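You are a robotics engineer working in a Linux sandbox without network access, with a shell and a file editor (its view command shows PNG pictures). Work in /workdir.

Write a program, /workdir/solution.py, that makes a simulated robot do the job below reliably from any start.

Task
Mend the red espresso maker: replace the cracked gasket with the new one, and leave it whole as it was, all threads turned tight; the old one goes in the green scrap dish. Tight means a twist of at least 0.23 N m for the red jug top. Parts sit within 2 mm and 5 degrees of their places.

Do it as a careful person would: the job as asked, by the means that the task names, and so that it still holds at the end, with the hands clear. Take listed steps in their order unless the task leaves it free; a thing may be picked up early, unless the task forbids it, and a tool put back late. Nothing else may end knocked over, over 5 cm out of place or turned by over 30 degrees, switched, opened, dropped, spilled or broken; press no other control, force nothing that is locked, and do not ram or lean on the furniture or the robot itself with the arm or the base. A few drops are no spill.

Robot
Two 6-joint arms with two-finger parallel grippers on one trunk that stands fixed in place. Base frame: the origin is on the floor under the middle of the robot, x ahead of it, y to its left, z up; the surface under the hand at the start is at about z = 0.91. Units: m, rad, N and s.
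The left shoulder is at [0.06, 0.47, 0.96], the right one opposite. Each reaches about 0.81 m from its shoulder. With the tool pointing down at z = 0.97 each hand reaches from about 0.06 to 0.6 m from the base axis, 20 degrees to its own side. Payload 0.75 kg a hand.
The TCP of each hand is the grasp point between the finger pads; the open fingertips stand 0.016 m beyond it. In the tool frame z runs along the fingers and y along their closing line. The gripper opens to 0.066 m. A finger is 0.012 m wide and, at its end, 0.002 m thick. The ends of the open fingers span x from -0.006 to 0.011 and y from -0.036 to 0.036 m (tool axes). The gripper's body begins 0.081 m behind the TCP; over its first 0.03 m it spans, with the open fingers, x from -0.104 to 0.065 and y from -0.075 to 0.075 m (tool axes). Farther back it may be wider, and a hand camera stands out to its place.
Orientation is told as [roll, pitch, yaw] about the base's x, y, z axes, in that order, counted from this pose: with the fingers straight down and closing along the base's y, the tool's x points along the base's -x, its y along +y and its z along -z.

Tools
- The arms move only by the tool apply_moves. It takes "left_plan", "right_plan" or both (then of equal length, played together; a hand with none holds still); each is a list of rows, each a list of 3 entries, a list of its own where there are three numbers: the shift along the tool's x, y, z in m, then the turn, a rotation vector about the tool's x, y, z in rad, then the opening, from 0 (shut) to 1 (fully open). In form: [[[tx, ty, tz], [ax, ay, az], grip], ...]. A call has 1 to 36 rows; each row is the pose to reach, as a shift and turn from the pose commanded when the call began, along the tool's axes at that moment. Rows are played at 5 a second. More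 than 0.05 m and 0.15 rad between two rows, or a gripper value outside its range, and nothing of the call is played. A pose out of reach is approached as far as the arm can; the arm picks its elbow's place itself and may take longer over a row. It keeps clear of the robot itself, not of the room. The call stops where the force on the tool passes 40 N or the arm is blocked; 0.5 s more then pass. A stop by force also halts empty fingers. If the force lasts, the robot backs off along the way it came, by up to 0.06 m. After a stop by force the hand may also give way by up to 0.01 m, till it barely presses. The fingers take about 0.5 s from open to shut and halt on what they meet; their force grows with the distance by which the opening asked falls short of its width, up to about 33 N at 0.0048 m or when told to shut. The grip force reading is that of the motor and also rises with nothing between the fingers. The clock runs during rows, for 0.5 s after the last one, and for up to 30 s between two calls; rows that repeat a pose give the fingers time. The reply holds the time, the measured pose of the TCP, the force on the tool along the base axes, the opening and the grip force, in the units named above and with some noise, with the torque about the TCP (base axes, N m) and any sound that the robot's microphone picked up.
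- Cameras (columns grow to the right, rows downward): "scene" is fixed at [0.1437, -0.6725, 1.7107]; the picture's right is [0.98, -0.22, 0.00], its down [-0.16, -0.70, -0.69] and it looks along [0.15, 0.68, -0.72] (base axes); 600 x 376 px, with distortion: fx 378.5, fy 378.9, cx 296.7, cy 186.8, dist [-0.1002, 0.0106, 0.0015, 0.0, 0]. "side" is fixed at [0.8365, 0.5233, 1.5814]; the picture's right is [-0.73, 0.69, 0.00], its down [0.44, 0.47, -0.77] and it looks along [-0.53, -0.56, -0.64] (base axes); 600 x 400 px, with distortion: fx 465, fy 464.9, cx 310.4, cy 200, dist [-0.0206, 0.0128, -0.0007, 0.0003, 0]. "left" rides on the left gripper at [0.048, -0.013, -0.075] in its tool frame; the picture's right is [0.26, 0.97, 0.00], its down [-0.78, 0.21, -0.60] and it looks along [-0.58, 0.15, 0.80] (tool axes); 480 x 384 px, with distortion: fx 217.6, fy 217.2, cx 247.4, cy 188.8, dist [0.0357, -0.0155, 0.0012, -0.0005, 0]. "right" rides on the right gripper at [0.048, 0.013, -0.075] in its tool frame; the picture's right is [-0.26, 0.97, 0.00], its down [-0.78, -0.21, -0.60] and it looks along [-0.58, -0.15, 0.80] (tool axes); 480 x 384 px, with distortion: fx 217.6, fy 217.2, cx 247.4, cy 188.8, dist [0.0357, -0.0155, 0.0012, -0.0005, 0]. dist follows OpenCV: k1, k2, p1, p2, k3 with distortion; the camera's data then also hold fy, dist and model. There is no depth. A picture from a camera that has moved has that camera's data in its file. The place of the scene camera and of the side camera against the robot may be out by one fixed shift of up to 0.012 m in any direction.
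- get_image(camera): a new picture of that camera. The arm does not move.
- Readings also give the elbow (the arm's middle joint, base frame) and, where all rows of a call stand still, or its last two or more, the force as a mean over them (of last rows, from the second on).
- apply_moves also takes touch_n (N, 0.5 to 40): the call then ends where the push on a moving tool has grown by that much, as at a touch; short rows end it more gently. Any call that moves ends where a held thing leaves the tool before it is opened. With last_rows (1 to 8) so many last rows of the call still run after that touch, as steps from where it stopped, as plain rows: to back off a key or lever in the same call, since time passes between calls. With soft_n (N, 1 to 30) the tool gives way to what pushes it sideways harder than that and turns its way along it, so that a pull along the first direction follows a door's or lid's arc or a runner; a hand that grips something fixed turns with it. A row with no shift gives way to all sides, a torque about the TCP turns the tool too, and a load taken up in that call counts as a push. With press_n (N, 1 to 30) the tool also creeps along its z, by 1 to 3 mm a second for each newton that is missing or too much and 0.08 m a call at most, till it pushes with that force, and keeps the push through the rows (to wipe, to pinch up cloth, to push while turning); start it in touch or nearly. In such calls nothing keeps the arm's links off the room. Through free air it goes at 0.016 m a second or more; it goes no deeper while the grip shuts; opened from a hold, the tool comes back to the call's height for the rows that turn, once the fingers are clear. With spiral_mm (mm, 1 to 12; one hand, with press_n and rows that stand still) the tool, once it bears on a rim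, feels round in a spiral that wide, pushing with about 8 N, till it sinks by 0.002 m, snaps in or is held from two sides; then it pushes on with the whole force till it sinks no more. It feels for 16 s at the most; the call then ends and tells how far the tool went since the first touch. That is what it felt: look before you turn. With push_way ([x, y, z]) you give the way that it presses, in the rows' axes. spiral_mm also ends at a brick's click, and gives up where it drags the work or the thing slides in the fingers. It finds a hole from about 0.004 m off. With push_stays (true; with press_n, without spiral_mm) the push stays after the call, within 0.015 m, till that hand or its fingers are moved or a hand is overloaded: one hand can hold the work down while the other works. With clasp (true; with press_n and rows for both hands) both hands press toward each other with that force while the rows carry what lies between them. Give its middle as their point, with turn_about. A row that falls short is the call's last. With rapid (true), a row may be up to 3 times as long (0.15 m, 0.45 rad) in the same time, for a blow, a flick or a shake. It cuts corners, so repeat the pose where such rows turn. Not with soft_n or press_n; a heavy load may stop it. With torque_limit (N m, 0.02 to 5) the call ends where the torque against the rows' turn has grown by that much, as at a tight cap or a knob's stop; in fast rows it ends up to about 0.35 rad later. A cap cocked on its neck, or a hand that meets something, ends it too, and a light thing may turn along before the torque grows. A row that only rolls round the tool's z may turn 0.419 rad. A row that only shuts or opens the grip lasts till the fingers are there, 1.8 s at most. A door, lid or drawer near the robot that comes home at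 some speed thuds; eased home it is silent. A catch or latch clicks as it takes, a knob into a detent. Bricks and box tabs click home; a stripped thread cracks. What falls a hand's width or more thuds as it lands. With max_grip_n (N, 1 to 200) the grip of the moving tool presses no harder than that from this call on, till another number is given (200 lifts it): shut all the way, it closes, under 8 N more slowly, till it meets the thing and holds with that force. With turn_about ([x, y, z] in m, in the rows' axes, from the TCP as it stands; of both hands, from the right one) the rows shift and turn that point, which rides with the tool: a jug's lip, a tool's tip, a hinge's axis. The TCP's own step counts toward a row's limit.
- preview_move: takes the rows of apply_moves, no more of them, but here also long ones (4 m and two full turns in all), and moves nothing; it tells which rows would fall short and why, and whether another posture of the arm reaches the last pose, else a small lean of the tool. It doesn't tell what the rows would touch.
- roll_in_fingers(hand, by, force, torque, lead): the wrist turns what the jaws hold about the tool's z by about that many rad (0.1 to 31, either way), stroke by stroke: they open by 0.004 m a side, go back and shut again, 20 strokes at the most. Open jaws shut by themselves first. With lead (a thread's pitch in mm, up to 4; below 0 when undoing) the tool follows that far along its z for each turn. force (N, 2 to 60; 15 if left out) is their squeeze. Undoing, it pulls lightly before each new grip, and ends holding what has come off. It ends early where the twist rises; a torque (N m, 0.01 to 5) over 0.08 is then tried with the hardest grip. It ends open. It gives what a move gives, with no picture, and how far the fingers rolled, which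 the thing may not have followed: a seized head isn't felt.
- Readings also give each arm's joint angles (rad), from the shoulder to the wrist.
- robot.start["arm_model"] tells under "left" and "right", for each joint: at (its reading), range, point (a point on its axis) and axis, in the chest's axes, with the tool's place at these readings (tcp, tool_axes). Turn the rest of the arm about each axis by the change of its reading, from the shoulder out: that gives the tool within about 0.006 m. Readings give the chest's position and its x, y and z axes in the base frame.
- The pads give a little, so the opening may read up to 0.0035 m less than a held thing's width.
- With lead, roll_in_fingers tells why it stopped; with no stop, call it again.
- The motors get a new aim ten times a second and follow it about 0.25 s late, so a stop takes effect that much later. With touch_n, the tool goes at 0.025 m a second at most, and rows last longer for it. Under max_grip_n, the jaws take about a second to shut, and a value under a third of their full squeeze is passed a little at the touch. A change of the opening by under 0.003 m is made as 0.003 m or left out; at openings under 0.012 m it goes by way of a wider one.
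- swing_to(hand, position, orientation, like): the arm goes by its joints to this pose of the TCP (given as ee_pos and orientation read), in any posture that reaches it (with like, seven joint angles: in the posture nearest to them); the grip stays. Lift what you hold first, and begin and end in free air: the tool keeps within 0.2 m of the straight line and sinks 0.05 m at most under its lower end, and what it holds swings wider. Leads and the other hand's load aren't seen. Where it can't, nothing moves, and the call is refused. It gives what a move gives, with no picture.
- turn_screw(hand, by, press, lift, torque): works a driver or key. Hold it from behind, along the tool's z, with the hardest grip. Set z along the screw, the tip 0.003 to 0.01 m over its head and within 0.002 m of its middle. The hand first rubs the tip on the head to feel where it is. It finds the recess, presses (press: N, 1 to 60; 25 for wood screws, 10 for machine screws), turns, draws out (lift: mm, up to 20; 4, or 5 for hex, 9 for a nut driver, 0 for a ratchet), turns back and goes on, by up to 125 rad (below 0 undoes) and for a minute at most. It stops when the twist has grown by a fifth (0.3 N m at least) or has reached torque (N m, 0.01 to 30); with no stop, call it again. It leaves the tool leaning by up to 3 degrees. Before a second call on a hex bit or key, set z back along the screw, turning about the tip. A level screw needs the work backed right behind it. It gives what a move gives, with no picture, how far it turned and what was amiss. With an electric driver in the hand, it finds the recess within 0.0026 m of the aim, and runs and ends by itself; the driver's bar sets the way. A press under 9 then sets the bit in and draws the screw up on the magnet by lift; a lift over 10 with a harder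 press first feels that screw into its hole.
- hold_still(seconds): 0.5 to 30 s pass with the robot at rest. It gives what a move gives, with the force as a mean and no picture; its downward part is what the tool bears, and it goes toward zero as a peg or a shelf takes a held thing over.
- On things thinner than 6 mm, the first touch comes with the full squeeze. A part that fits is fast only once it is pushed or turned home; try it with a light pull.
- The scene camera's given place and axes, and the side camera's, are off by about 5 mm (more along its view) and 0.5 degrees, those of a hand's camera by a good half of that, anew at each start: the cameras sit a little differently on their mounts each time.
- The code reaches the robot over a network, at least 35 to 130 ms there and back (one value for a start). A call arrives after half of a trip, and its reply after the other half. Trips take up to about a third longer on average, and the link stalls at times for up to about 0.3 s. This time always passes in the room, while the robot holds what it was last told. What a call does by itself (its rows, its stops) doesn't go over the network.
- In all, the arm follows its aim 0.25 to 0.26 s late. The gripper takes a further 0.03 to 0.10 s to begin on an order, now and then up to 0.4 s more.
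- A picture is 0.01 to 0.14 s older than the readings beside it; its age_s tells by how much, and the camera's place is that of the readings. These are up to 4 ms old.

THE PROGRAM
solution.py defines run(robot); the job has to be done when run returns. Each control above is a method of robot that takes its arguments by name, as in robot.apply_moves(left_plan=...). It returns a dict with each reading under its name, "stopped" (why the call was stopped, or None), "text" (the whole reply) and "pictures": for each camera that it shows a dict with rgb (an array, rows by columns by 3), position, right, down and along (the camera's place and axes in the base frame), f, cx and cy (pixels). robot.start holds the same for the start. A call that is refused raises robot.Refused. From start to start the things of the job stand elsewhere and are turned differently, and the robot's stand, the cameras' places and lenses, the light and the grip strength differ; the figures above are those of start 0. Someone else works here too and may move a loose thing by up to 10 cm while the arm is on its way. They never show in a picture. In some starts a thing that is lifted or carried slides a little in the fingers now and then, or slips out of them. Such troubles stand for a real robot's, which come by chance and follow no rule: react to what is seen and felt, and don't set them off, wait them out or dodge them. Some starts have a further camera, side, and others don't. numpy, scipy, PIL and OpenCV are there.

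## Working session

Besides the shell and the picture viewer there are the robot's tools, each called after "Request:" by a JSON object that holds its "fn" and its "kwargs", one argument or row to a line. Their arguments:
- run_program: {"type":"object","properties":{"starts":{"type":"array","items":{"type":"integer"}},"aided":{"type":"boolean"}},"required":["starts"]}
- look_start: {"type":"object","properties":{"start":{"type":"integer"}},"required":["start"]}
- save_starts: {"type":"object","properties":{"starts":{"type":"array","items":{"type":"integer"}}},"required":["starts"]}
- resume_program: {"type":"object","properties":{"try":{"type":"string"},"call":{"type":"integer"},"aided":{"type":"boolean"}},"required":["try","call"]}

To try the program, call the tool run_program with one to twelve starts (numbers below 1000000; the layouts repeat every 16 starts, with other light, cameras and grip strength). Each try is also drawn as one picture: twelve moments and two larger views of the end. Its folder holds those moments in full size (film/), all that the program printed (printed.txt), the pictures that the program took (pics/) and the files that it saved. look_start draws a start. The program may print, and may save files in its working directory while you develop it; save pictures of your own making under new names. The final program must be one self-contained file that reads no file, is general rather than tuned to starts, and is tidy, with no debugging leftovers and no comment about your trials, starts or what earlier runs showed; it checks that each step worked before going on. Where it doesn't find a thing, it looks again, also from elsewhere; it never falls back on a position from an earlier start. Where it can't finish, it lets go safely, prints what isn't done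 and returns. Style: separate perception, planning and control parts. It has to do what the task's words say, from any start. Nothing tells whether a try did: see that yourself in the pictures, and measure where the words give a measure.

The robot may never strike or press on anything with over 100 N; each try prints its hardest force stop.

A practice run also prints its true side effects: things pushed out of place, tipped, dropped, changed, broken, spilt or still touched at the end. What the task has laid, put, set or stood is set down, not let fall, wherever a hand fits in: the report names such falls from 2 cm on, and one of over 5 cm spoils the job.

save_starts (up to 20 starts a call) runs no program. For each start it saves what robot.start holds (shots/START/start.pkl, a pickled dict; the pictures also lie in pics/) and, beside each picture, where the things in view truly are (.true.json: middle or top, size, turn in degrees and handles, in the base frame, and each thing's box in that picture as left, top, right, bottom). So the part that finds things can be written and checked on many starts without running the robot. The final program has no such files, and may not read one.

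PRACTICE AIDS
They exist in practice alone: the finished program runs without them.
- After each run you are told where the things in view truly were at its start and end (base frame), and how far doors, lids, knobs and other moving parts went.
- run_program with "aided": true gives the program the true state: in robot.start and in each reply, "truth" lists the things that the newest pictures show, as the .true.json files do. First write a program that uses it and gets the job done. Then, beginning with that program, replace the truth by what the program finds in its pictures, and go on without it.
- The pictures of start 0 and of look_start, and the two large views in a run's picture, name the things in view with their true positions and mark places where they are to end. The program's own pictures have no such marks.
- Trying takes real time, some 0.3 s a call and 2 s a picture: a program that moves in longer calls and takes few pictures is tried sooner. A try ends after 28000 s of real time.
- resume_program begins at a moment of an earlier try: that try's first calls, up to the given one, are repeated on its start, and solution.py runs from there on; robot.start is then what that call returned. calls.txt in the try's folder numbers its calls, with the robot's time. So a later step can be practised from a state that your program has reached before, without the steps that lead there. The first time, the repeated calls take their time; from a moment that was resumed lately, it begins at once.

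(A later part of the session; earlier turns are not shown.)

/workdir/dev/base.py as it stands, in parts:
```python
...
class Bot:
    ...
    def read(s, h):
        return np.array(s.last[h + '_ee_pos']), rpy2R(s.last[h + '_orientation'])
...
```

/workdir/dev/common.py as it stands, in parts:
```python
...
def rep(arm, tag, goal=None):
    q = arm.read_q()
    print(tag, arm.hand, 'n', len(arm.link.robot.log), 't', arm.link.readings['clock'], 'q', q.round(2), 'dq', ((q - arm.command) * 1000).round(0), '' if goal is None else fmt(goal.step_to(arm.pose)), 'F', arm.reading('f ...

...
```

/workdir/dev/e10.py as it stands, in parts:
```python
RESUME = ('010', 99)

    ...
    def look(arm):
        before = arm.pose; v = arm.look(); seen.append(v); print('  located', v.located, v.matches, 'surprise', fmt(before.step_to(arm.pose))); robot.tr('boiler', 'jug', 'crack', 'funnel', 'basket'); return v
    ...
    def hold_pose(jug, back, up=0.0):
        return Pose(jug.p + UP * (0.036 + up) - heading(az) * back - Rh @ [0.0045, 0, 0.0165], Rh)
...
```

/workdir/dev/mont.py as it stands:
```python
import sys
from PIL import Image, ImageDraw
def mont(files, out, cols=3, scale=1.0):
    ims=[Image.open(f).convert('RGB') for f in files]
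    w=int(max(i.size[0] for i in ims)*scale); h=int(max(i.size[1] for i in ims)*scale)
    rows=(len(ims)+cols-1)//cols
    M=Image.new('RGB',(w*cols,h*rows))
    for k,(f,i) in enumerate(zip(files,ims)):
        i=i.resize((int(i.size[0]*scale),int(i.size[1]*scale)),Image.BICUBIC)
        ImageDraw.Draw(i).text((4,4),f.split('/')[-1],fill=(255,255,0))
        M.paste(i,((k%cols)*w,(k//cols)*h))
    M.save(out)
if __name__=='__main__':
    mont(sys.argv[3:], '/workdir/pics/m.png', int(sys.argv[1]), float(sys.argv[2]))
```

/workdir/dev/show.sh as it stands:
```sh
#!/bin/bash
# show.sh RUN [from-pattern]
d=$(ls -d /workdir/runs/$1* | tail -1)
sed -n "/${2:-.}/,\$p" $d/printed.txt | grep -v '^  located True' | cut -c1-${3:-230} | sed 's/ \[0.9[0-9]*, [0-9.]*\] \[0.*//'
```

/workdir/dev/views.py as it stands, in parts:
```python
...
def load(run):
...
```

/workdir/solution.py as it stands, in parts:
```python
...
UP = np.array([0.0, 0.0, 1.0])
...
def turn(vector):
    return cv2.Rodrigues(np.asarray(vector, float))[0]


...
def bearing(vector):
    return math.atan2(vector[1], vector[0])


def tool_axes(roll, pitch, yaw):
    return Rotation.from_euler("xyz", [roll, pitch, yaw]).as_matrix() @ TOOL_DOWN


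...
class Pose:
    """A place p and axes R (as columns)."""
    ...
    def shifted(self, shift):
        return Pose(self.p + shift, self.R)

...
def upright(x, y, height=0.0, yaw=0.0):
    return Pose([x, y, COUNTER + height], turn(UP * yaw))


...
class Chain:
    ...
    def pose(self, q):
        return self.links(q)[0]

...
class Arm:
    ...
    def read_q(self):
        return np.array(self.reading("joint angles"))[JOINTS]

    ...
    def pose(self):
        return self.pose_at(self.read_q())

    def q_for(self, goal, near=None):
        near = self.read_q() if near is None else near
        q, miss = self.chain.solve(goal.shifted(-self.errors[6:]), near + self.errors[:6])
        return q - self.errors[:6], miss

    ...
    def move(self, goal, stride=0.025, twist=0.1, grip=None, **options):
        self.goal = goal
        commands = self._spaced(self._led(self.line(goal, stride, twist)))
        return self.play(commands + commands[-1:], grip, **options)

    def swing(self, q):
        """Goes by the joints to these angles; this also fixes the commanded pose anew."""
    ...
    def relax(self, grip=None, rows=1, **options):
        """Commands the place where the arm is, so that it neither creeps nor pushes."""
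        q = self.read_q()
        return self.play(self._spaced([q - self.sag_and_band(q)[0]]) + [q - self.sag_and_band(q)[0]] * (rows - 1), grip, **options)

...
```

```bash
cd /workdir; ls runs; bash dev/show.sh 011 'RESUMED' 190
```

```text
002_start0
003_start0
004_start0
005_start0
006_start0
007_start0
008_start0
009_start0
010_start0
011_start0
=== RESUMED
shut left n 99 t 114.3 q [ 0.79  0.43  0.92  0.11  1.8  -2.71] dq [ 0. 24.  6.  0.  0.  0.] [-0.5 -0.8  1.6] mm [-0.02 -0.1  -0.07] deg F [-2.0, 1.3, -0.2] T [0.0, 0.06, 0.0] o 0.0151 33.1 N
press left n 100 t 135.4 q [ 0.79  0.43  0.92  0.11  1.8  -2.71] dq [ 0.  6. -8.  1.  2.  2.] [-0.2 -0.6  1.3] mm [ 0.14 -0.11  0.07] deg F [1.6, -1.2, 9.9] T [-0.05, 0.01, 0.05] o 0.0151 33
roll left n 101 t 138.0 q [ 0.79  0.43  0.92  0.11  1.79 -0.92] dq [  1.   7.  -4.  -2.  -4. -10.]  F [6.4, -6.0, 14.1] T [0.21, 0.15, -0.1] o 0.0151 32.6 None
      truth two-cup boiler [0.378, 0.117, 0.939] -132.0 0
      truth red jug top [0.367, 0.114, 1.015] 15.0 0
roll left n 103 t 141.1 q [0.79 0.42 0.92 0.11 1.8  0.88] dq [ -2.   9.  -4.  -2.   2. -12.]  F [-6.1, 5.1, -2.7] T [-0.23, -0.2, 0.06] o 0.0151 33.1 None
      truth two-cup boiler [0.377, 0.118, 0.939] -130.0 0
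      truth red jug top [0.383, 0.108, 1.016] 118.0 0
roll left n 105 t 144.5 q [0.79 0.42 0.92 0.11 1.8  2.68] dq [ 0. 10. -2. -3.  3. -4.]  F [3.9, -3.1, 14.0] T [0.24, 0.12, -0.06] o 0.0151 33.0 None
      truth two-cup boiler [0.377, 0.118, 0.939] -129.0 0
      truth red jug top [0.386, 0.125, 1.017] -139.0 0
pull left n 107 t 146.7 q [0.79 0.45 0.85 0.11 1.85 2.68] dq [-0. 15. 10.  0. -3.  1.] [ 1.7 -1.8 -4.2] mm [0.29 0.27 0.01] deg F [-7.4, 8.2, -8.9] T [-0.13, -0.07, -0.01] o 0.0151 33.2 None
      truth two-cup boiler [0.378, 0.117, 0.947] -129.0 1
      truth red jug top [0.388, 0.123, 1.025] -139.0 1
      truth two-cup boiler [0.378, 0.117, 0.947] -129.0 1
      truth red jug top [0.388, 0.123, 1.025] -139.0 1
roll -5.4 {} left n 113 t 154.8 q [ 0.79  0.48  0.72  0.1   1.94 -2.7 ] dq [-1. 11.  5. -1.  3. 14.]  F [-9.3, 7.8, -6.0] T [-0.14, -0.1, 0.04] o 0.0332 0.0 None
      truth two-cup boiler [0.378, 0.117, 0.939] -129.0 0
      truth red jug top [0.387, 0.125, 1.017] -139.0 0
jug [379.3 125.5 911. ] tilt 0.0 yaw 44.0 1.0000000026122144 0.7142857142857143
True
settled left n 118 t 159.3 q [ 0.79  0.43  0.92  0.11  1.8  -2.72] dq [ -5.  -1.  27.  -4. -15.   1.] [-0.1 -0.1 -0.3] mm [-0.01 -0.13 -0.15] deg F [-6.7, 7.5, -5.6] T [-0.07, -0.1, 0.03] o 
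shut left n 120 t 161.3 q [ 0.79  0.43  0.92  0.11  1.79 -2.72] dq [ 0. 24.  9. -2. -2.  0.] [ 0.5 -0.8 -1.6] mm [-0.1  -0.21 -0.21] deg F [3.6, -3.9, 5.0] T [0.06, 0.13, 0.0] o 0.0151 32.7 
press left n 121 t 162.3 q [ 0.79  0.42  0.93  0.11  1.78 -2.72] dq [-2. -1.  1.  3. -7.  0.] [ 1.1 -0.1 -1.3] mm [-0.31 -0.41 -0.09] deg F [4.5, -7.0, 17.4] T [0.27, 0.07, 0.04] o 0.0151 32
roll left n 122 t 165.1 q [ 0.79  0.42  0.93  0.11  1.79 -0.93] dq [ -2.   0.   3.   2.  -3. -13.]  F [0.5, -1.0, 10.8] T [0.09, -0.09, -0.04] o 0.0151 33.8 None
      truth two-cup boiler [0.378, 0.117, 0.939] -129.0 0
      truth red jug top [0.369, 0.124, 1.018] -37.0 0
roll left n 124 t 168.3 q [0.79 0.42 0.93 0.11 1.79 0.87] dq [  0.   4.   2.  -2.  -3. -14.]  F [5.5, -5.6, 15.1] T [0.12, 0.03, -0.18] o 0.0151 33.3 None
      truth two-cup boiler [0.378, 0.117, 0.939] -128.0 0
      truth red jug top [0.374, 0.106, 1.019] 65.0 0
roll left n 126 t 171.4 q [0.79 0.42 0.93 0.11 1.79 2.67] dq [  0.   6.   7.  -1.  -3. -13.]  F [4.0, -3.7, 6.5] T [0.11, 0.07, -0.08] o 0.0151 32.9 None
      truth two-cup boiler [0.378, 0.118, 0.939] -127.0 0
      truth red jug top [0.39, 0.115, 1.019] 168.0 0
pull left n 128 t 173.6 q [0.79 0.44 0.86 0.11 1.84 2.68] dq [-0. 10. 11.  0. -2.  6.] [ 0.9 -1.  -1.9] mm [0.16 0.16 0.35] deg F [-8.8, 7.2, -7.2] T [-0.13, -0.09, 0.02] o 0.0151 33.0 None
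      truth two-cup boiler [0.378, 0.118, 0.939] -127.0 0
      truth red jug top [0.39, 0.114, 1.029] 168.0 0
      truth two-cup boiler [0.378, 0.118, 0.939] -127.0 0
      truth two-cup funnel [0.378, 0.117, 0.944] -127.0 0
      truth red jug top [0.39, 0.114, 1.029] 168.0 0
      truth cracked gasket [0.379, 0.117, 0.971] -127.0 0
      truth two-cup boiler [0.378, 0.118, 0.939] -127.0 0
      truth two-cup funnel [0.378, 0.117, 0.944] -127.0 0
      truth red jug top [0.39, 0.114, 1.047] 168.0 0
      truth cracked gasket [0.379, 0.117, 0.971] -127.0 0
      truth two-cup boiler [0.378, 0.118, 0.939] -127.0 0
      truth two-cup funnel [0.378, 0.117, 0.944] -127.0 0
      truth red jug top [0.39, 0.114, 1.047] 168.0 0
      truth cracked gasket [0.379, 0.117, 0.971] -127.0 0
      truth two-cup boiler [0.378, 0.118, 0.939] -127.0 0
      truth two-cup funnel [0.378, 0.117, 0.944] -127.0 0
      truth new gasket [0.442, -0.023, 0.932] -96.0 0
      truth filter plate [0.379, 0.117, 0.974] -127.0 0
      truth red jug top [0.39, 0.114, 1.047] 168.0 0
      truth cracked gasket [0.379, 0.117, 0.971] -127.0 0
Traceback (most recent call last):
  File "solution.py", line 834, in run
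    try: explore(robot, seen)
         ~~~~~~~^^^^^^^^^^^^^
  File "solution.py", line 936, in explore
    L.move(p.shifted(UP * 0.08), 0.005); look(L); look(R); seen.append(link.view('side')); robot.tr()
    ~~~~~~^^^^^^^^^^^^^^^^^^^^^^^^^^^^^
  File "solution.py", line 764, in move
    commands = self._spaced(self._led(self.line(goal, stride, twist)))
                                      ~~~~~~~~~^^^^^^^^^^^^^^^^^^^^^
  File "solution.py", line 758, in line
    raise Trouble(f"the {self.hand} arm does not reach")
<run_path>.Trouble: the left arm does not reach
```

```bash
cd /workdir; ls runs/011*/pics | tail; python dev/mont.py 2 1.7 $(ls runs/011*/pics/*.png | tail -5); python - <<'EOF'
import pickle,json
s,log=pickle.load(open('/workdir/runs/011_start0/log.pkl','rb'))
for t in log[-1][2]['truth']:
    if any(k in t['name'] for k in ('gask','filt','funn','boil','jug')): print(json.dumps(t))
EOF
```

```text
151_left.json
151_left.png
152_right.json
152_right.png
155_left.json
155_left.png
156_right.json
156_right.png
157_side.json
157_side.png
{"name": "two-cup boiler", "centre": [0.378, 0.118, 0.939], "size": [0.077, 0.077, 0.058], "yaw": -127.0, "tilt": 0, "foot_top_z": [0.91, 0.968]}
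{"name": "two-cup funnel", "centre": [0.378, 0.117, 0.944], "size": [0.054, 0.054, 0.053], "yaw": -127.0, "tilt": 0, "foot_top_z": [0.918, 0.971]}
{"name": "new gasket", "centre": [0.442, -0.023, 0.932], "size": [0.057, 0.057, 0.004], "yaw": -96.0, "tilt": 0, "foot_top_z": [0.93, 0.933]}
{"name": "filter plate", "centre": [0.379, 0.117, 0.974], "size": [0.056, 0.056, 0.005], "yaw": -127.0, "tilt": 0, "foot_top_z": [0.971, 0.977]}
{"name": "red jug top", "centre": [0.39, 0.114, 1.047], "size": [0.117, 0.074, 0.107], "yaw": 168.0, "tilt": 0, "foot_top_z": [0.994, 1.101]}
{"name": "cracked gasket", "centre": [0.379, 0.117, 0.971], "size": [0.057, 0.057, 0.004], "yaw": -127.0, "tilt": 0, "foot_top_z": [0.969, 0.973]}
```

View /workdir/pics/m.png

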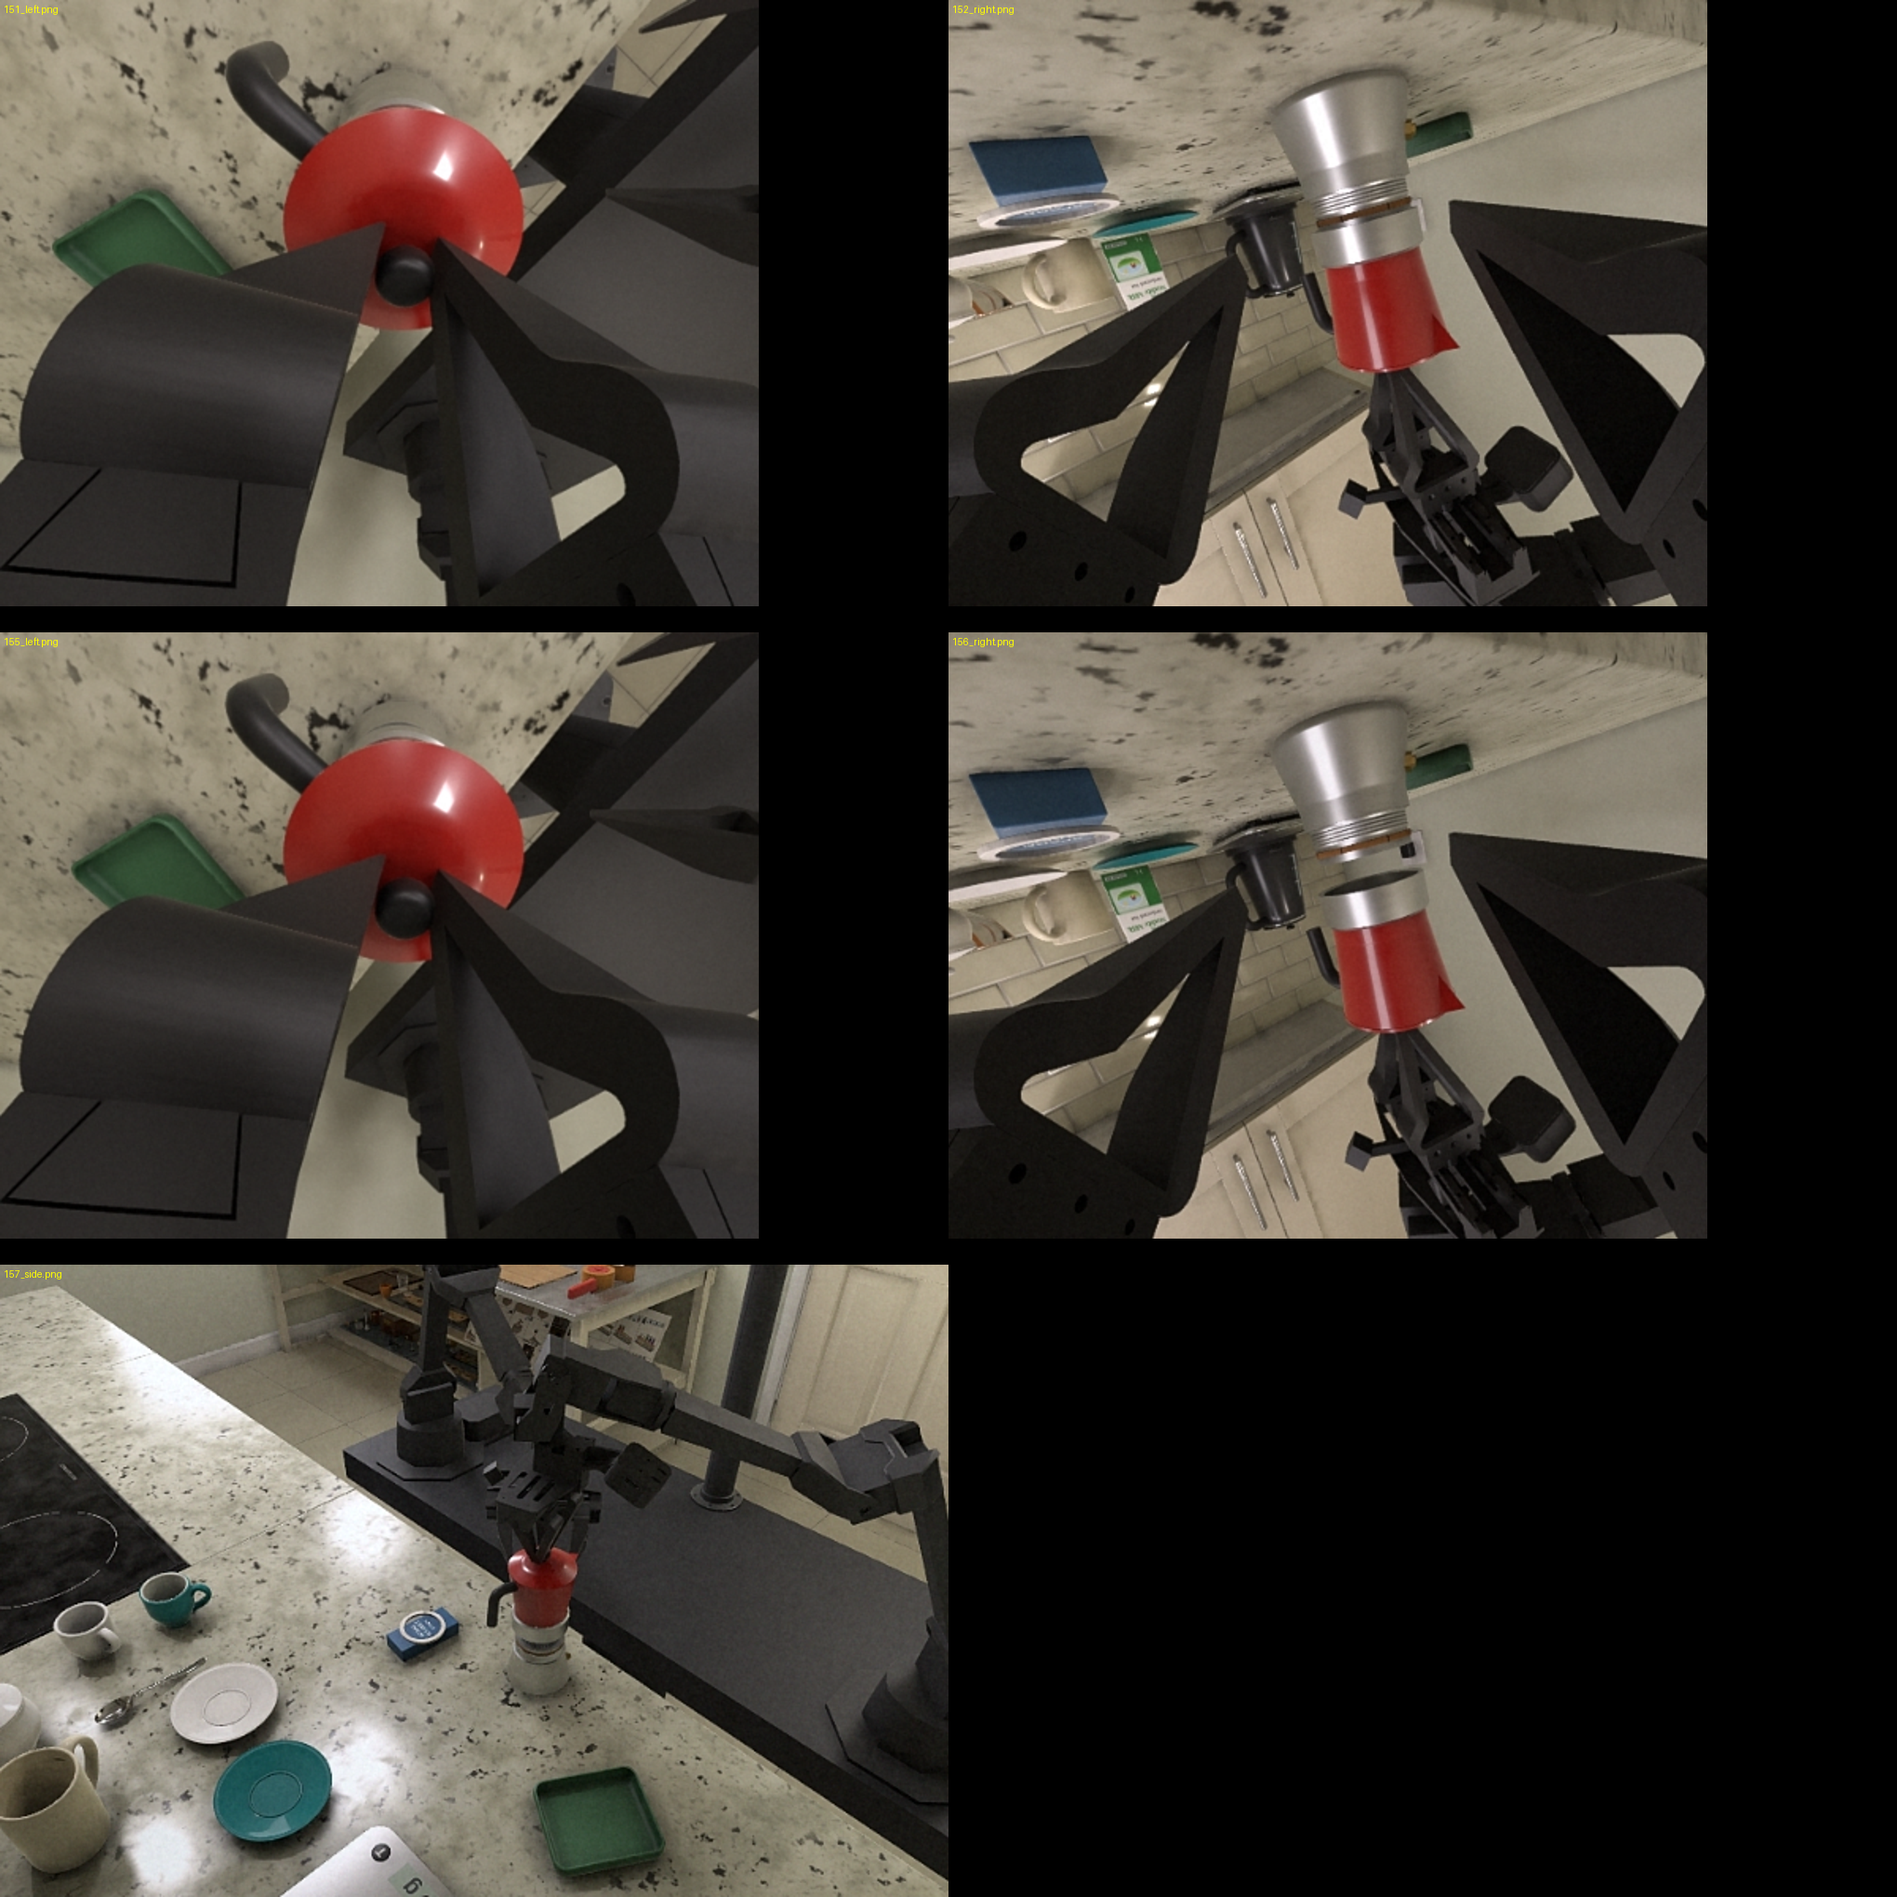

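```bash
cd /workdir; python - <<'EOF'
import cv2,numpy as np
a=cv2.imread('runs/011_start0/pics/156_right.png')[30:200,200:340][::-1,::-1]
b=cv2.imread('runs/011_start0/pics/157_side.png')[200:285,310:380]
a=cv2.resize(a,None,fx=6,fy=6,interpolation=cv2.INTER_CUBIC); b=cv2.resize(b,None,fx=12,fy=12,interpolation=cv2.INTER_CUBIC)
cv2.imwrite('pics/m.png',np.hstack([a,b]))
EOF
```

```text
(no output)
```

View /workdir/pics/m.png

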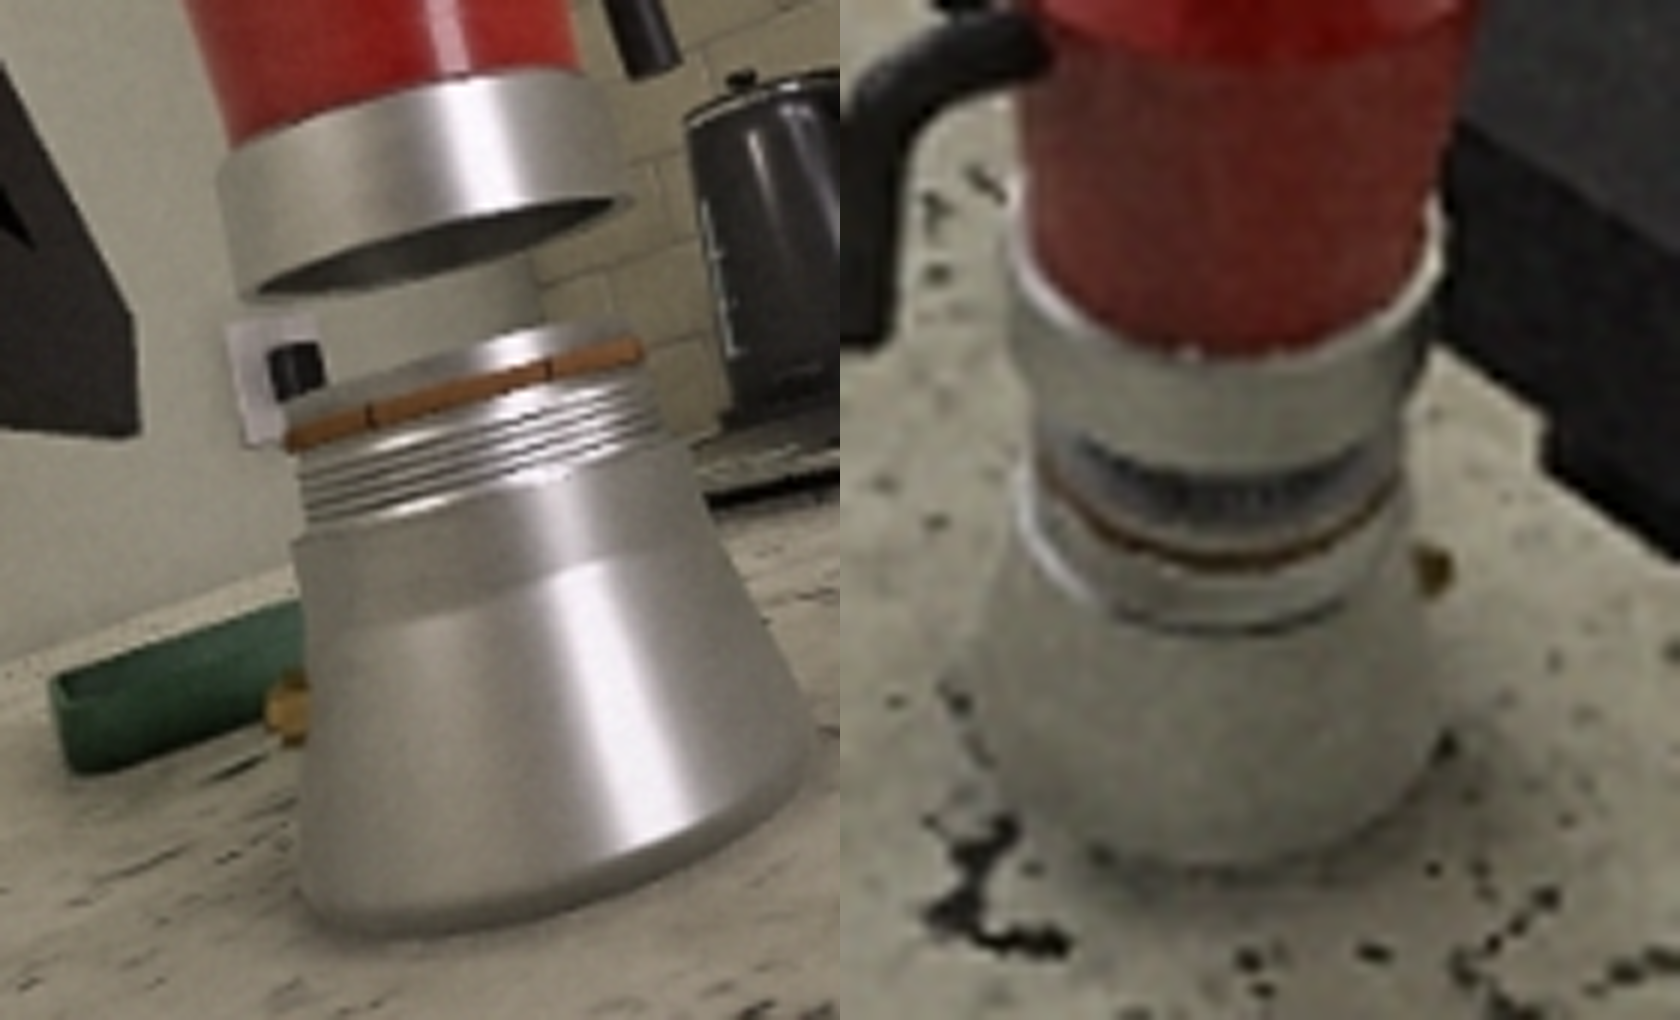

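```bash
cd /workdir; tail -3 runs/011*/calls.txt; python - <<'EOF'
s=open('/workdir/dev/e10.py').read()
s=s.replace("RESUME = ('010', 99)","RESUME = ('011', 134)")
i=s.index("            L.move(p.shifted(UP * 0.08), 0.005)")
s=s[:i]+'''            return rest(robot, seen, link, cm, L, R, jug, look, offset, hold_pose)
        L.move(p, 0.003); L.relax(0.5, 3); L.move(p.shifted(UP * 0.03))
'''
open('/workdir/dev/e10.py','w').write(s)
open('/workdir/dev/e11.py','w').write('''
def rest(robot, seen, link, cm, L, R, jug, look, offset, hold_pose):
    here = L.pose
    pot = upright(0.378, 0.1175)
    R.move(R.pose.shifted([-0.02, -0.06, 0.03]))
    spot = np.array([0.33, 0.33]); turned = bearing(np.r_[spot, 0] - L.chain.shoulder) - bearing(here.p - L.chain.shoulder)
    Rt = turn(UP * turned) @ here.R
    L.move(Pose(np.r_[spot, here.p[2]], Rt)); look(L)
    z = here.p[2] - (0.994 - 0.91)
    L.move(Pose(np.r_[spot, z + 0.008], Rt), 0.015); rep(L, 'low', L.goal); look(L)
    L.move(Pose(np.r_[spot, z - 0.003], Rt), 0.003); rep(L, 'down', L.goal); look(L)
    L.relax(); L.relax(0.6, 3); L.move(Pose(np.r_[spot, z + 0.05], Rt)); look(L)
    az = bearing(pot.p - L.chain.shoulder)
    L.swing(L.q_for(Pose(pot.p + UP * 0.17, tool_axes(0, 0, az)), L.read_q() * [1, 1, 1, 1, 1, 0])[0])
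    for h, yaw in ((0.13, 0), (0.10, 0), (0.088, 0), (0.088, 1.5), (0.088, -1.5)):
        L.move(Pose(pot.p + UP * h, tool_axes(0, 0, az + yaw)), grip=1.0); rep(L, 'view', L.goal); look(L)
    L.move(Pose(pot.p + UP * 0.17, tool_axes(0, 0, az))); L.move(Pose([0.33, 0.33, 1.12], tool_axes(0, 0, -0.5)))
    for back, up in ((0.06, 0.02), (0.035, 0.02), (0.03, 0.04)):
        R.move(hold_pose(pot, back, up)); look(R)
''')
EOF
cat src/*.py dev/hook.py dev/common.py dev/e10.py dev/e11.py > solution.py
```

```text
132 176.2 s get_image
133 176.6 s get_image
134 177.1 s get_image
```

Request:
{"fn": "resume_program", "kwargs": {
  "try": "011_start0",
  "call": 134,
  "aided": true
}}

```text
start 0: the program ran to its end; ended at 246 s after 30 calls; force stops 0; side effects: none; picture: runs/012_start0/film.png
truly, at the start (base frame, m): two-cup boiler middle [0.379, 0.115, 0.939], turned -136.0 degrees; new gasket middle [0.442, -0.023, 0.932], turned -96.0 degrees; red jug top middle [0.387, 0.123, 1.013], turned -136.0 degrees; scrap top [0.485, 0.299, 0.914], turned 148.0 degrees; green scrap dish middle [0.485, 0.299, 0.919], turned 148.0 degrees; spares box middle [0.442, -0.023, 0.92], turned -96.0 degrees; kitchen scale tare button middle [0.664, 0.185, 0.929], slid to -0.0 (shut 0.0, open 0.002)
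truly, at the end (base frame, m): two-cup boiler middle [0.401, 0.116, 0.939], turned -116.0 degrees; two-cup funnel middle [0.402, 0.117, 0.944], turned -117.0 degrees; new gasket middle [0.442, -0.023, 0.932], turned -96.0 degrees; filter plate middle [0.403, 0.118, 0.974], turned -117.0 degrees; red jug top middle [0.339, 0.32, 0.963], turned 172.0 degrees; cracked gasket middle [0.403, 0.117, 0.971], turned -116.0 degrees; scrap top [0.485, 0.299, 0.914], turned 148.0 degrees; spares box middle [0.442, -0.023, 0.92], turned -96.0 degrees; green scrap dish middle [0.485, 0.299, 0.919], turned 148.0 degrees; kitchen scale tare button middle [0.664, 0.185, 0.929], slid to -0.0 (shut 0.0, open 0.002); pantry cupboard drawer middle [0.54, 0.285, 0.781], slid to 0.0 (shut 0.0, open 0.475); saucer middle [0.7, 0.05, 0.918], turned -90.0 degrees; top cutlery unit drawer middle [0.54, -0.148, 0.78], slid to 0.0 (shut 0.0, open 0.475); saucer middle [0.68, -0.09, 0.918], turned -90.0 degrees; kitchen scale middle [0.75, 0.24, 0.919], turned -90.0 degrees
truly, parts that move: kitchen scale tare button slides from 0 (shut) to 2 (open) mm: -0 at the start, -0 to -0 on the way, -0 at the end; top cutlery unit drawer slides from 0 (shut) to 475 (open) mm: 0 at the start, 0 to 0 on the way, 0 at the end; pantry cupboard drawer slides from 0 (shut) to 475 (open) mm: 0 at the start, 0 to 0 on the way, 0 at the end
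 truth cracked gasket [0.379, 0.119, 0.971] -119.0 0 [0.969, 0.973] [0.057, 0.057, 0.004]
view left n 153 t 225.4 q [0.81 0.42 1.19 0.11 1.54 1.49] dq [ 0. 10. 11. -1.  1. -4.] [-1.4  0.2 -1.5] mm [ 0.11  0.16 -0.  ] deg F [-1.1, 1.6, 0.5] T [0.15, 0.05, -0.01] o 0.066 0.0 None
  located True 569 surprise [0.  0.9 0.2] mm [ 0.   -0.1  -0.02] deg
      truth two-cup boiler [0.379, 0.119, 0.939] -120.0 0 [0.91, 0.968] [0.077, 0.077, 0.058]
      truth red jug top [0.339, 0.32, 0.963] 172.0 0 [0.91, 1.017] [0.117, 0.074, 0.107]
      truth cracked gasket [0.379, 0.119, 0.971] -119.0 0 [0.969, 0.973] [0.057, 0.057, 0.004]
view left n 155 t 233.0 q [ 0.81  0.42  1.18  0.1   1.55 -1.51] dq [ 1. 12. 15. -3. -4.  8.] [0.6 0.  0.4] mm [ 0.08 -0.24  0.14] deg F [-1.2, 0.8, -0.7] T [0.06, 0.06, 0.01] o 0.066 0.1 None
  located True 225 surprise [-1.6 -1.3 -0.8] mm [ 0.08  0.17 -0.08] deg
      truth two-cup boiler [0.379, 0.119, 0.939] -120.0 0 [0.91, 0.968] [0.077, 0.077, 0.058]
      truth red jug top [0.339, 0.32, 0.963] 172.0 0 [0.91, 1.017] [0.117, 0.074, 0.107]
      truth cracked gasket [0.379, 0.119, 0.971] -119.0 0 [0.969, 0.973] [0.057, 0.057, 0.004]
  located True 119 surprise [0.4 0.9 1.4] mm [ 0.14 -0.13  0.05] deg
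      truth two-cup boiler [0.385, 0.122, 0.939] -122.0 0 [0.91, 0.968] [0.077, 0.077, 0.058]
      truth two-cup funnel [0.386, 0.122, 0.944] -123.0 0 [0.918, 0.971] [0.054, 0.054, 0.053]
      truth red jug top [0.339, 0.32, 0.963] 172.0 0 [0.91, 1.017] [0.117, 0.074, 0.107]
      truth cracked gasket [0.387, 0.123, 0.971] -122.0 0 [0.969, 0.973] [0.057, 0.057, 0.004]
  located True 141 surprise [ 0.3 -0.7 -0.8] mm [ 0.01  0.12 -0.04] deg
      truth two-cup boiler [0.401, 0.116, 0.939] -116.0 0 [0.91, 0.968] [0.077, 0.077, 0.058]
      truth two-cup funnel [0.402, 0.117, 0.944] -117.0 0 [0.918, 0.971] [0.054, 0.054, 0.053]
      truth red jug top [0.339, 0.32, 0.963] 172.0 0 [0.91, 1.017] [0.117, 0.074, 0.107]
      truth cracked gasket [0.403, 0.117, 0.971] -116.0 0 [0.969, 0.973] [0.057, 0.057, 0.004]
  located True 134 surprise [-0.2  0.   1. ] mm [-0.01 -0.15  0.03] deg
      truth two-cup boiler [0.401, 0.116, 0.939] -116.0 0 [0.91, 0.968] [0.077, 0.077, 0.058]
      truth two-cup funnel [0.402, 0.117, 0.944] -117.0 0 [0.918, 0.971] [0.054, 0.054, 0.053]
      truth red jug top [0.339, 0.32, 0.963] 172.0 0 [0.91, 1.017] [0.117, 0.074, 0.107]
      truth cracked gasket [0.403, 0.117, 0.971] -116.0 0 [0.969, 0.973] [0.057, 0.057, 0.004]
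```

```bash
cd /workdir; bash dev/show.sh 012 'RESUMED' 190 | grep -v -E "boiler|funnel|gasket|plate"; ls runs/012*/pics/*.png | tail -12
```

```text
=== RESUMED
      truth red jug top [0.39, 0.114, 1.047] 168.0 0
      truth red jug top [0.34, 0.318, 1.04] 172.0 1
low left n 138 t 207.7 q [ 0.45 -0.17  1.88  0.11  1.44  2.68] dq [ 1.  0.  2. -2.  3. -2.] [-0.7  0.9 -2.2] mm [0.12 0.27 0.25] deg F [-0.1, 0.0, 1.0] T [0.04, 0.15, -0.03] o 0.0151 32.8 No
      truth red jug top [0.339, 0.321, 0.965] 172.0 1
down left n 140 t 209.4 q [ 0.45 -0.18  1.9   0.11  1.42  2.68] dq [ -5.  -9. -14.  -3.  17.   5.] [-0.2  1.3  7.2] mm [-0.2  -0.67  0.21] deg F [-0.9, 2.7, 21.4] T [0.16, 0.31, -0.03] o 0.0
      truth red jug top [0.339, 0.32, 0.964] 172.0 0
      truth red jug top [0.339, 0.32, 0.963] 172.0 0
view left n 147 t 217.3 q [ 0.8   0.43  1.03  0.11  1.7  -0.01] dq [-1. 45. -3.  5.  8. -4.] [-0.9  0.4  1.3] mm [-0.    0.05 -0.13] deg F [8.2, -8.9, 3.6] T [0.09, 0.13, -0.02] o 0.066 0.2 
      truth red jug top [0.339, 0.32, 0.963] 172.0 0
view left n 149 t 219.2 q [ 0.8   0.42  1.14  0.11  1.58 -0.01] dq [ 3. 47. -6. -0.  2.  0.] [ 0.5 -0.8  1. ] mm [-0.14 -0.32  0.  ] deg F [8.0, -7.9, 3.0] T [0.05, 0.14, 0.02] o 0.066 0.0 N
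      truth red jug top [0.339, 0.32, 0.963] 172.0 0
view left n 151 t 220.9 q [ 0.8   0.42  1.18  0.11  1.55 -0.01] dq [ 1. 16. -7. -2.  7.  2.] [0.4 0.1 1.4] mm [-0.06 -0.11  0.06] deg F [2.5, -2.1, 2.5] T [0.14, 0.06, -0.01] o 0.066 0.1 Non
      truth red jug top [0.339, 0.32, 0.963] 172.0 0
view left n 153 t 225.4 q [0.81 0.42 1.19 0.11 1.54 1.49] dq [ 0. 10. 11. -1.  1. -4.] [-1.4  0.2 -1.5] mm [ 0.11  0.16 -0.  ] deg F [-1.1, 1.6, 0.5] T [0.15, 0.05, -0.01] o 0.066 0.0 None
      truth red jug top [0.339, 0.32, 0.963] 172.0 0
view left n 155 t 233.0 q [ 0.81  0.42  1.18  0.1   1.55 -1.51] dq [ 1. 12. 15. -3. -4.  8.] [0.6 0.  0.4] mm [ 0.08 -0.24  0.14] deg F [-1.2, 0.8, -0.7] T [0.06, 0.06, 0.01] o 0.066 0.1 Non
      truth red jug top [0.339, 0.32, 0.963] 172.0 0
      truth red jug top [0.339, 0.32, 0.963] 172.0 0
      truth red jug top [0.339, 0.32, 0.963] 172.0 0
      truth red jug top [0.339, 0.32, 0.963] 172.0 0
runs/012_start0/pics/163_left.png
runs/012_start0/pics/165_left.png
runs/012_start0/pics/167_left.png
runs/012_start0/pics/171_left.png
runs/012_start0/pics/175_left.png
runs/012_start0/pics/177_left.png
runs/012_start0/pics/179_left.png
runs/012_start0/pics/181_left.png
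runs/012_start0/pics/184_left.png
runs/012_start0/pics/188_right.png
runs/012_start0/pics/190_right.png
runs/012_start0/pics/193_right.png
```

```bash
cd /workdir; sed -n '/RESUMED/,$p' runs/012*/printed.txt | grep -v -E "funnel|gasket|plate" | cut -c1-120 | head -40; python dev/mont.py 2 2 runs/012*/pics/{175,177,179,181,184,190}_*.png
```

```text
=== RESUMED
      truth two-cup boiler [0.378, 0.118, 0.939] -127.0 0 [0.91, 0.968] [0.077, 0.077, 0.058]
      truth red jug top [0.39, 0.114, 1.047] 168.0 0 [0.994, 1.101] [0.117, 0.074, 0.107]
  located True 217 surprise [-0.8 -0.  -0.6] mm [-0.12 -0.18  0.11] deg
      truth two-cup boiler [0.379, 0.119, 0.939] -120.0 0 [0.91, 0.968] [0.077, 0.077, 0.058]
      truth red jug top [0.34, 0.318, 1.04] 172.0 1 [0.986, 1.095] [0.117, 0.074, 0.107]
low left n 138 t 207.7 q [ 0.45 -0.17  1.88  0.11  1.44  2.68] dq [ 1.  0.  2. -2.  3. -2.] [-0.7  0.9 -2.2] mm [0.12 0.
  located True 112 surprise [ 0.   0.9 -0.2] mm [0.05 0.02 0.1 ] deg
      truth two-cup boiler [0.379, 0.119, 0.939] -120.0 0 [0.91, 0.968] [0.077, 0.077, 0.058]
      truth red jug top [0.339, 0.321, 0.965] 172.0 1 [0.911, 1.019] [0.117, 0.074, 0.107]
down left n 140 t 209.4 q [ 0.45 -0.18  1.9   0.11  1.42  2.68] dq [ -5.  -9. -14.  -3.  17.   5.] [-0.2  1.3  7.2] mm [
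  located True 112 surprise [-0.3 -0.3  0.2] mm [-0.09 -0.12 -0.02] deg
      truth two-cup boiler [0.379, 0.119, 0.939] -120.0 0 [0.91, 0.968] [0.077, 0.077, 0.058]
      truth red jug top [0.339, 0.32, 0.964] 172.0 0 [0.91, 1.017] [0.117, 0.074, 0.107]
  located True 141 surprise [ 0.2 -0.1  0.2] mm [ 0.02  0.1  -0.04] deg
      truth two-cup boiler [0.379, 0.119, 0.939] -120.0 0 [0.91, 0.968] [0.077, 0.077, 0.058]
      truth red jug top [0.339, 0.32, 0.963] 172.0 0 [0.91, 1.017] [0.117, 0.074, 0.107]
view left n 147 t 217.3 q [ 0.8   0.43  1.03  0.11  1.7  -0.01] dq [-1. 45. -3.  5.  8. -4.] [-0.9  0.4  1.3] mm [-0.   
  located True 626 surprise [ 0.2 -1.  -1. ] mm [0.13 0.18 0.01] deg
      truth two-cup boiler [0.379, 0.119, 0.939] -120.0 0 [0.91, 0.968] [0.077, 0.077, 0.058]
      truth red jug top [0.339, 0.32, 0.963] 172.0 0 [0.91, 1.017] [0.117, 0.074, 0.107]
view left n 149 t 219.2 q [ 0.8   0.42  1.14  0.11  1.58 -0.01] dq [ 3. 47. -6. -0.  2.  0.] [ 0.5 -0.8  1. ] mm [-0.14 
  located True 529 surprise [-0.5 -0.2 -0.6] mm [-0.    0.14 -0.06] deg
      truth two-cup boiler [0.379, 0.119, 0.939] -120.0 0 [0.91, 0.968] [0.077, 0.077, 0.058]
      truth red jug top [0.339, 0.32, 0.963] 172.0 0 [0.91, 1.017] [0.117, 0.074, 0.107]
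view left n 151 t 220.9 q [ 0.8   0.42  1.18  0.11  1.55 -0.01] dq [ 1. 16. -7. -2.  7.  2.] [0.4 0.1 1.4] mm [-0.06 -0.
  located True 519 surprise [0.6 0.1 0.7] mm [-0.11 -0.08  0.05] deg
      truth two-cup boiler [0.379, 0.119, 0.939] -120.0 0 [0.91, 0.968] [0.077, 0.077, 0.058]
      truth red jug top [0.339, 0.32, 0.963] 172.0 0 [0.91, 1.017] [0.117, 0.074, 0.107]
view left n 153 t 225.4 q [0.81 0.42 1.19 0.11 1.54 1.49] dq [ 0. 10. 11. -1.  1. -4.] [-1.4  0.2 -1.5] mm [ 0.11  0.16 
  located True 569 surprise [0.  0.9 0.2] mm [ 0.   -0.1  -0.02] deg
      truth two-cup boiler [0.379, 0.119, 0.939] -120.0 0 [0.91, 0.968] [0.077, 0.077, 0.058]
      truth red jug top [0.339, 0.32, 0.963] 172.0 0 [0.91, 1.017] [0.117, 0.074, 0.107]
view left n 155 t 233.0 q [ 0.81  0.42  1.18  0.1   1.55 -1.51] dq [ 1. 12. 15. -3. -4.  8.] [0.6 0.  0.4] mm [ 0.08 -0.
  located True 225 surprise [-1.6 -1.3 -0.8] mm [ 0.08  0.17 -0.08] deg
      truth two-cup boiler [0.379, 0.119, 0.939] -120.0 0 [0.91, 0.968] [0.077, 0.077, 0.058]
      truth red jug top [0.339, 0.32, 0.963] 172.0 0 [0.91, 1.017] [0.117, 0.074, 0.107]
  located True 119 surprise [0.4 0.9 1.4] mm [ 0.14 -0.13  0.05] deg
      truth two-cup boiler [0.385, 0.122, 0.939] -122.0 0 [0.91, 0.968] [0.077, 0.077, 0.058]
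      truth red jug top [0.339, 0.32, 0.963] 172.0 0 [0.91, 1.017] [0.117, 0.074, 0.107]
```

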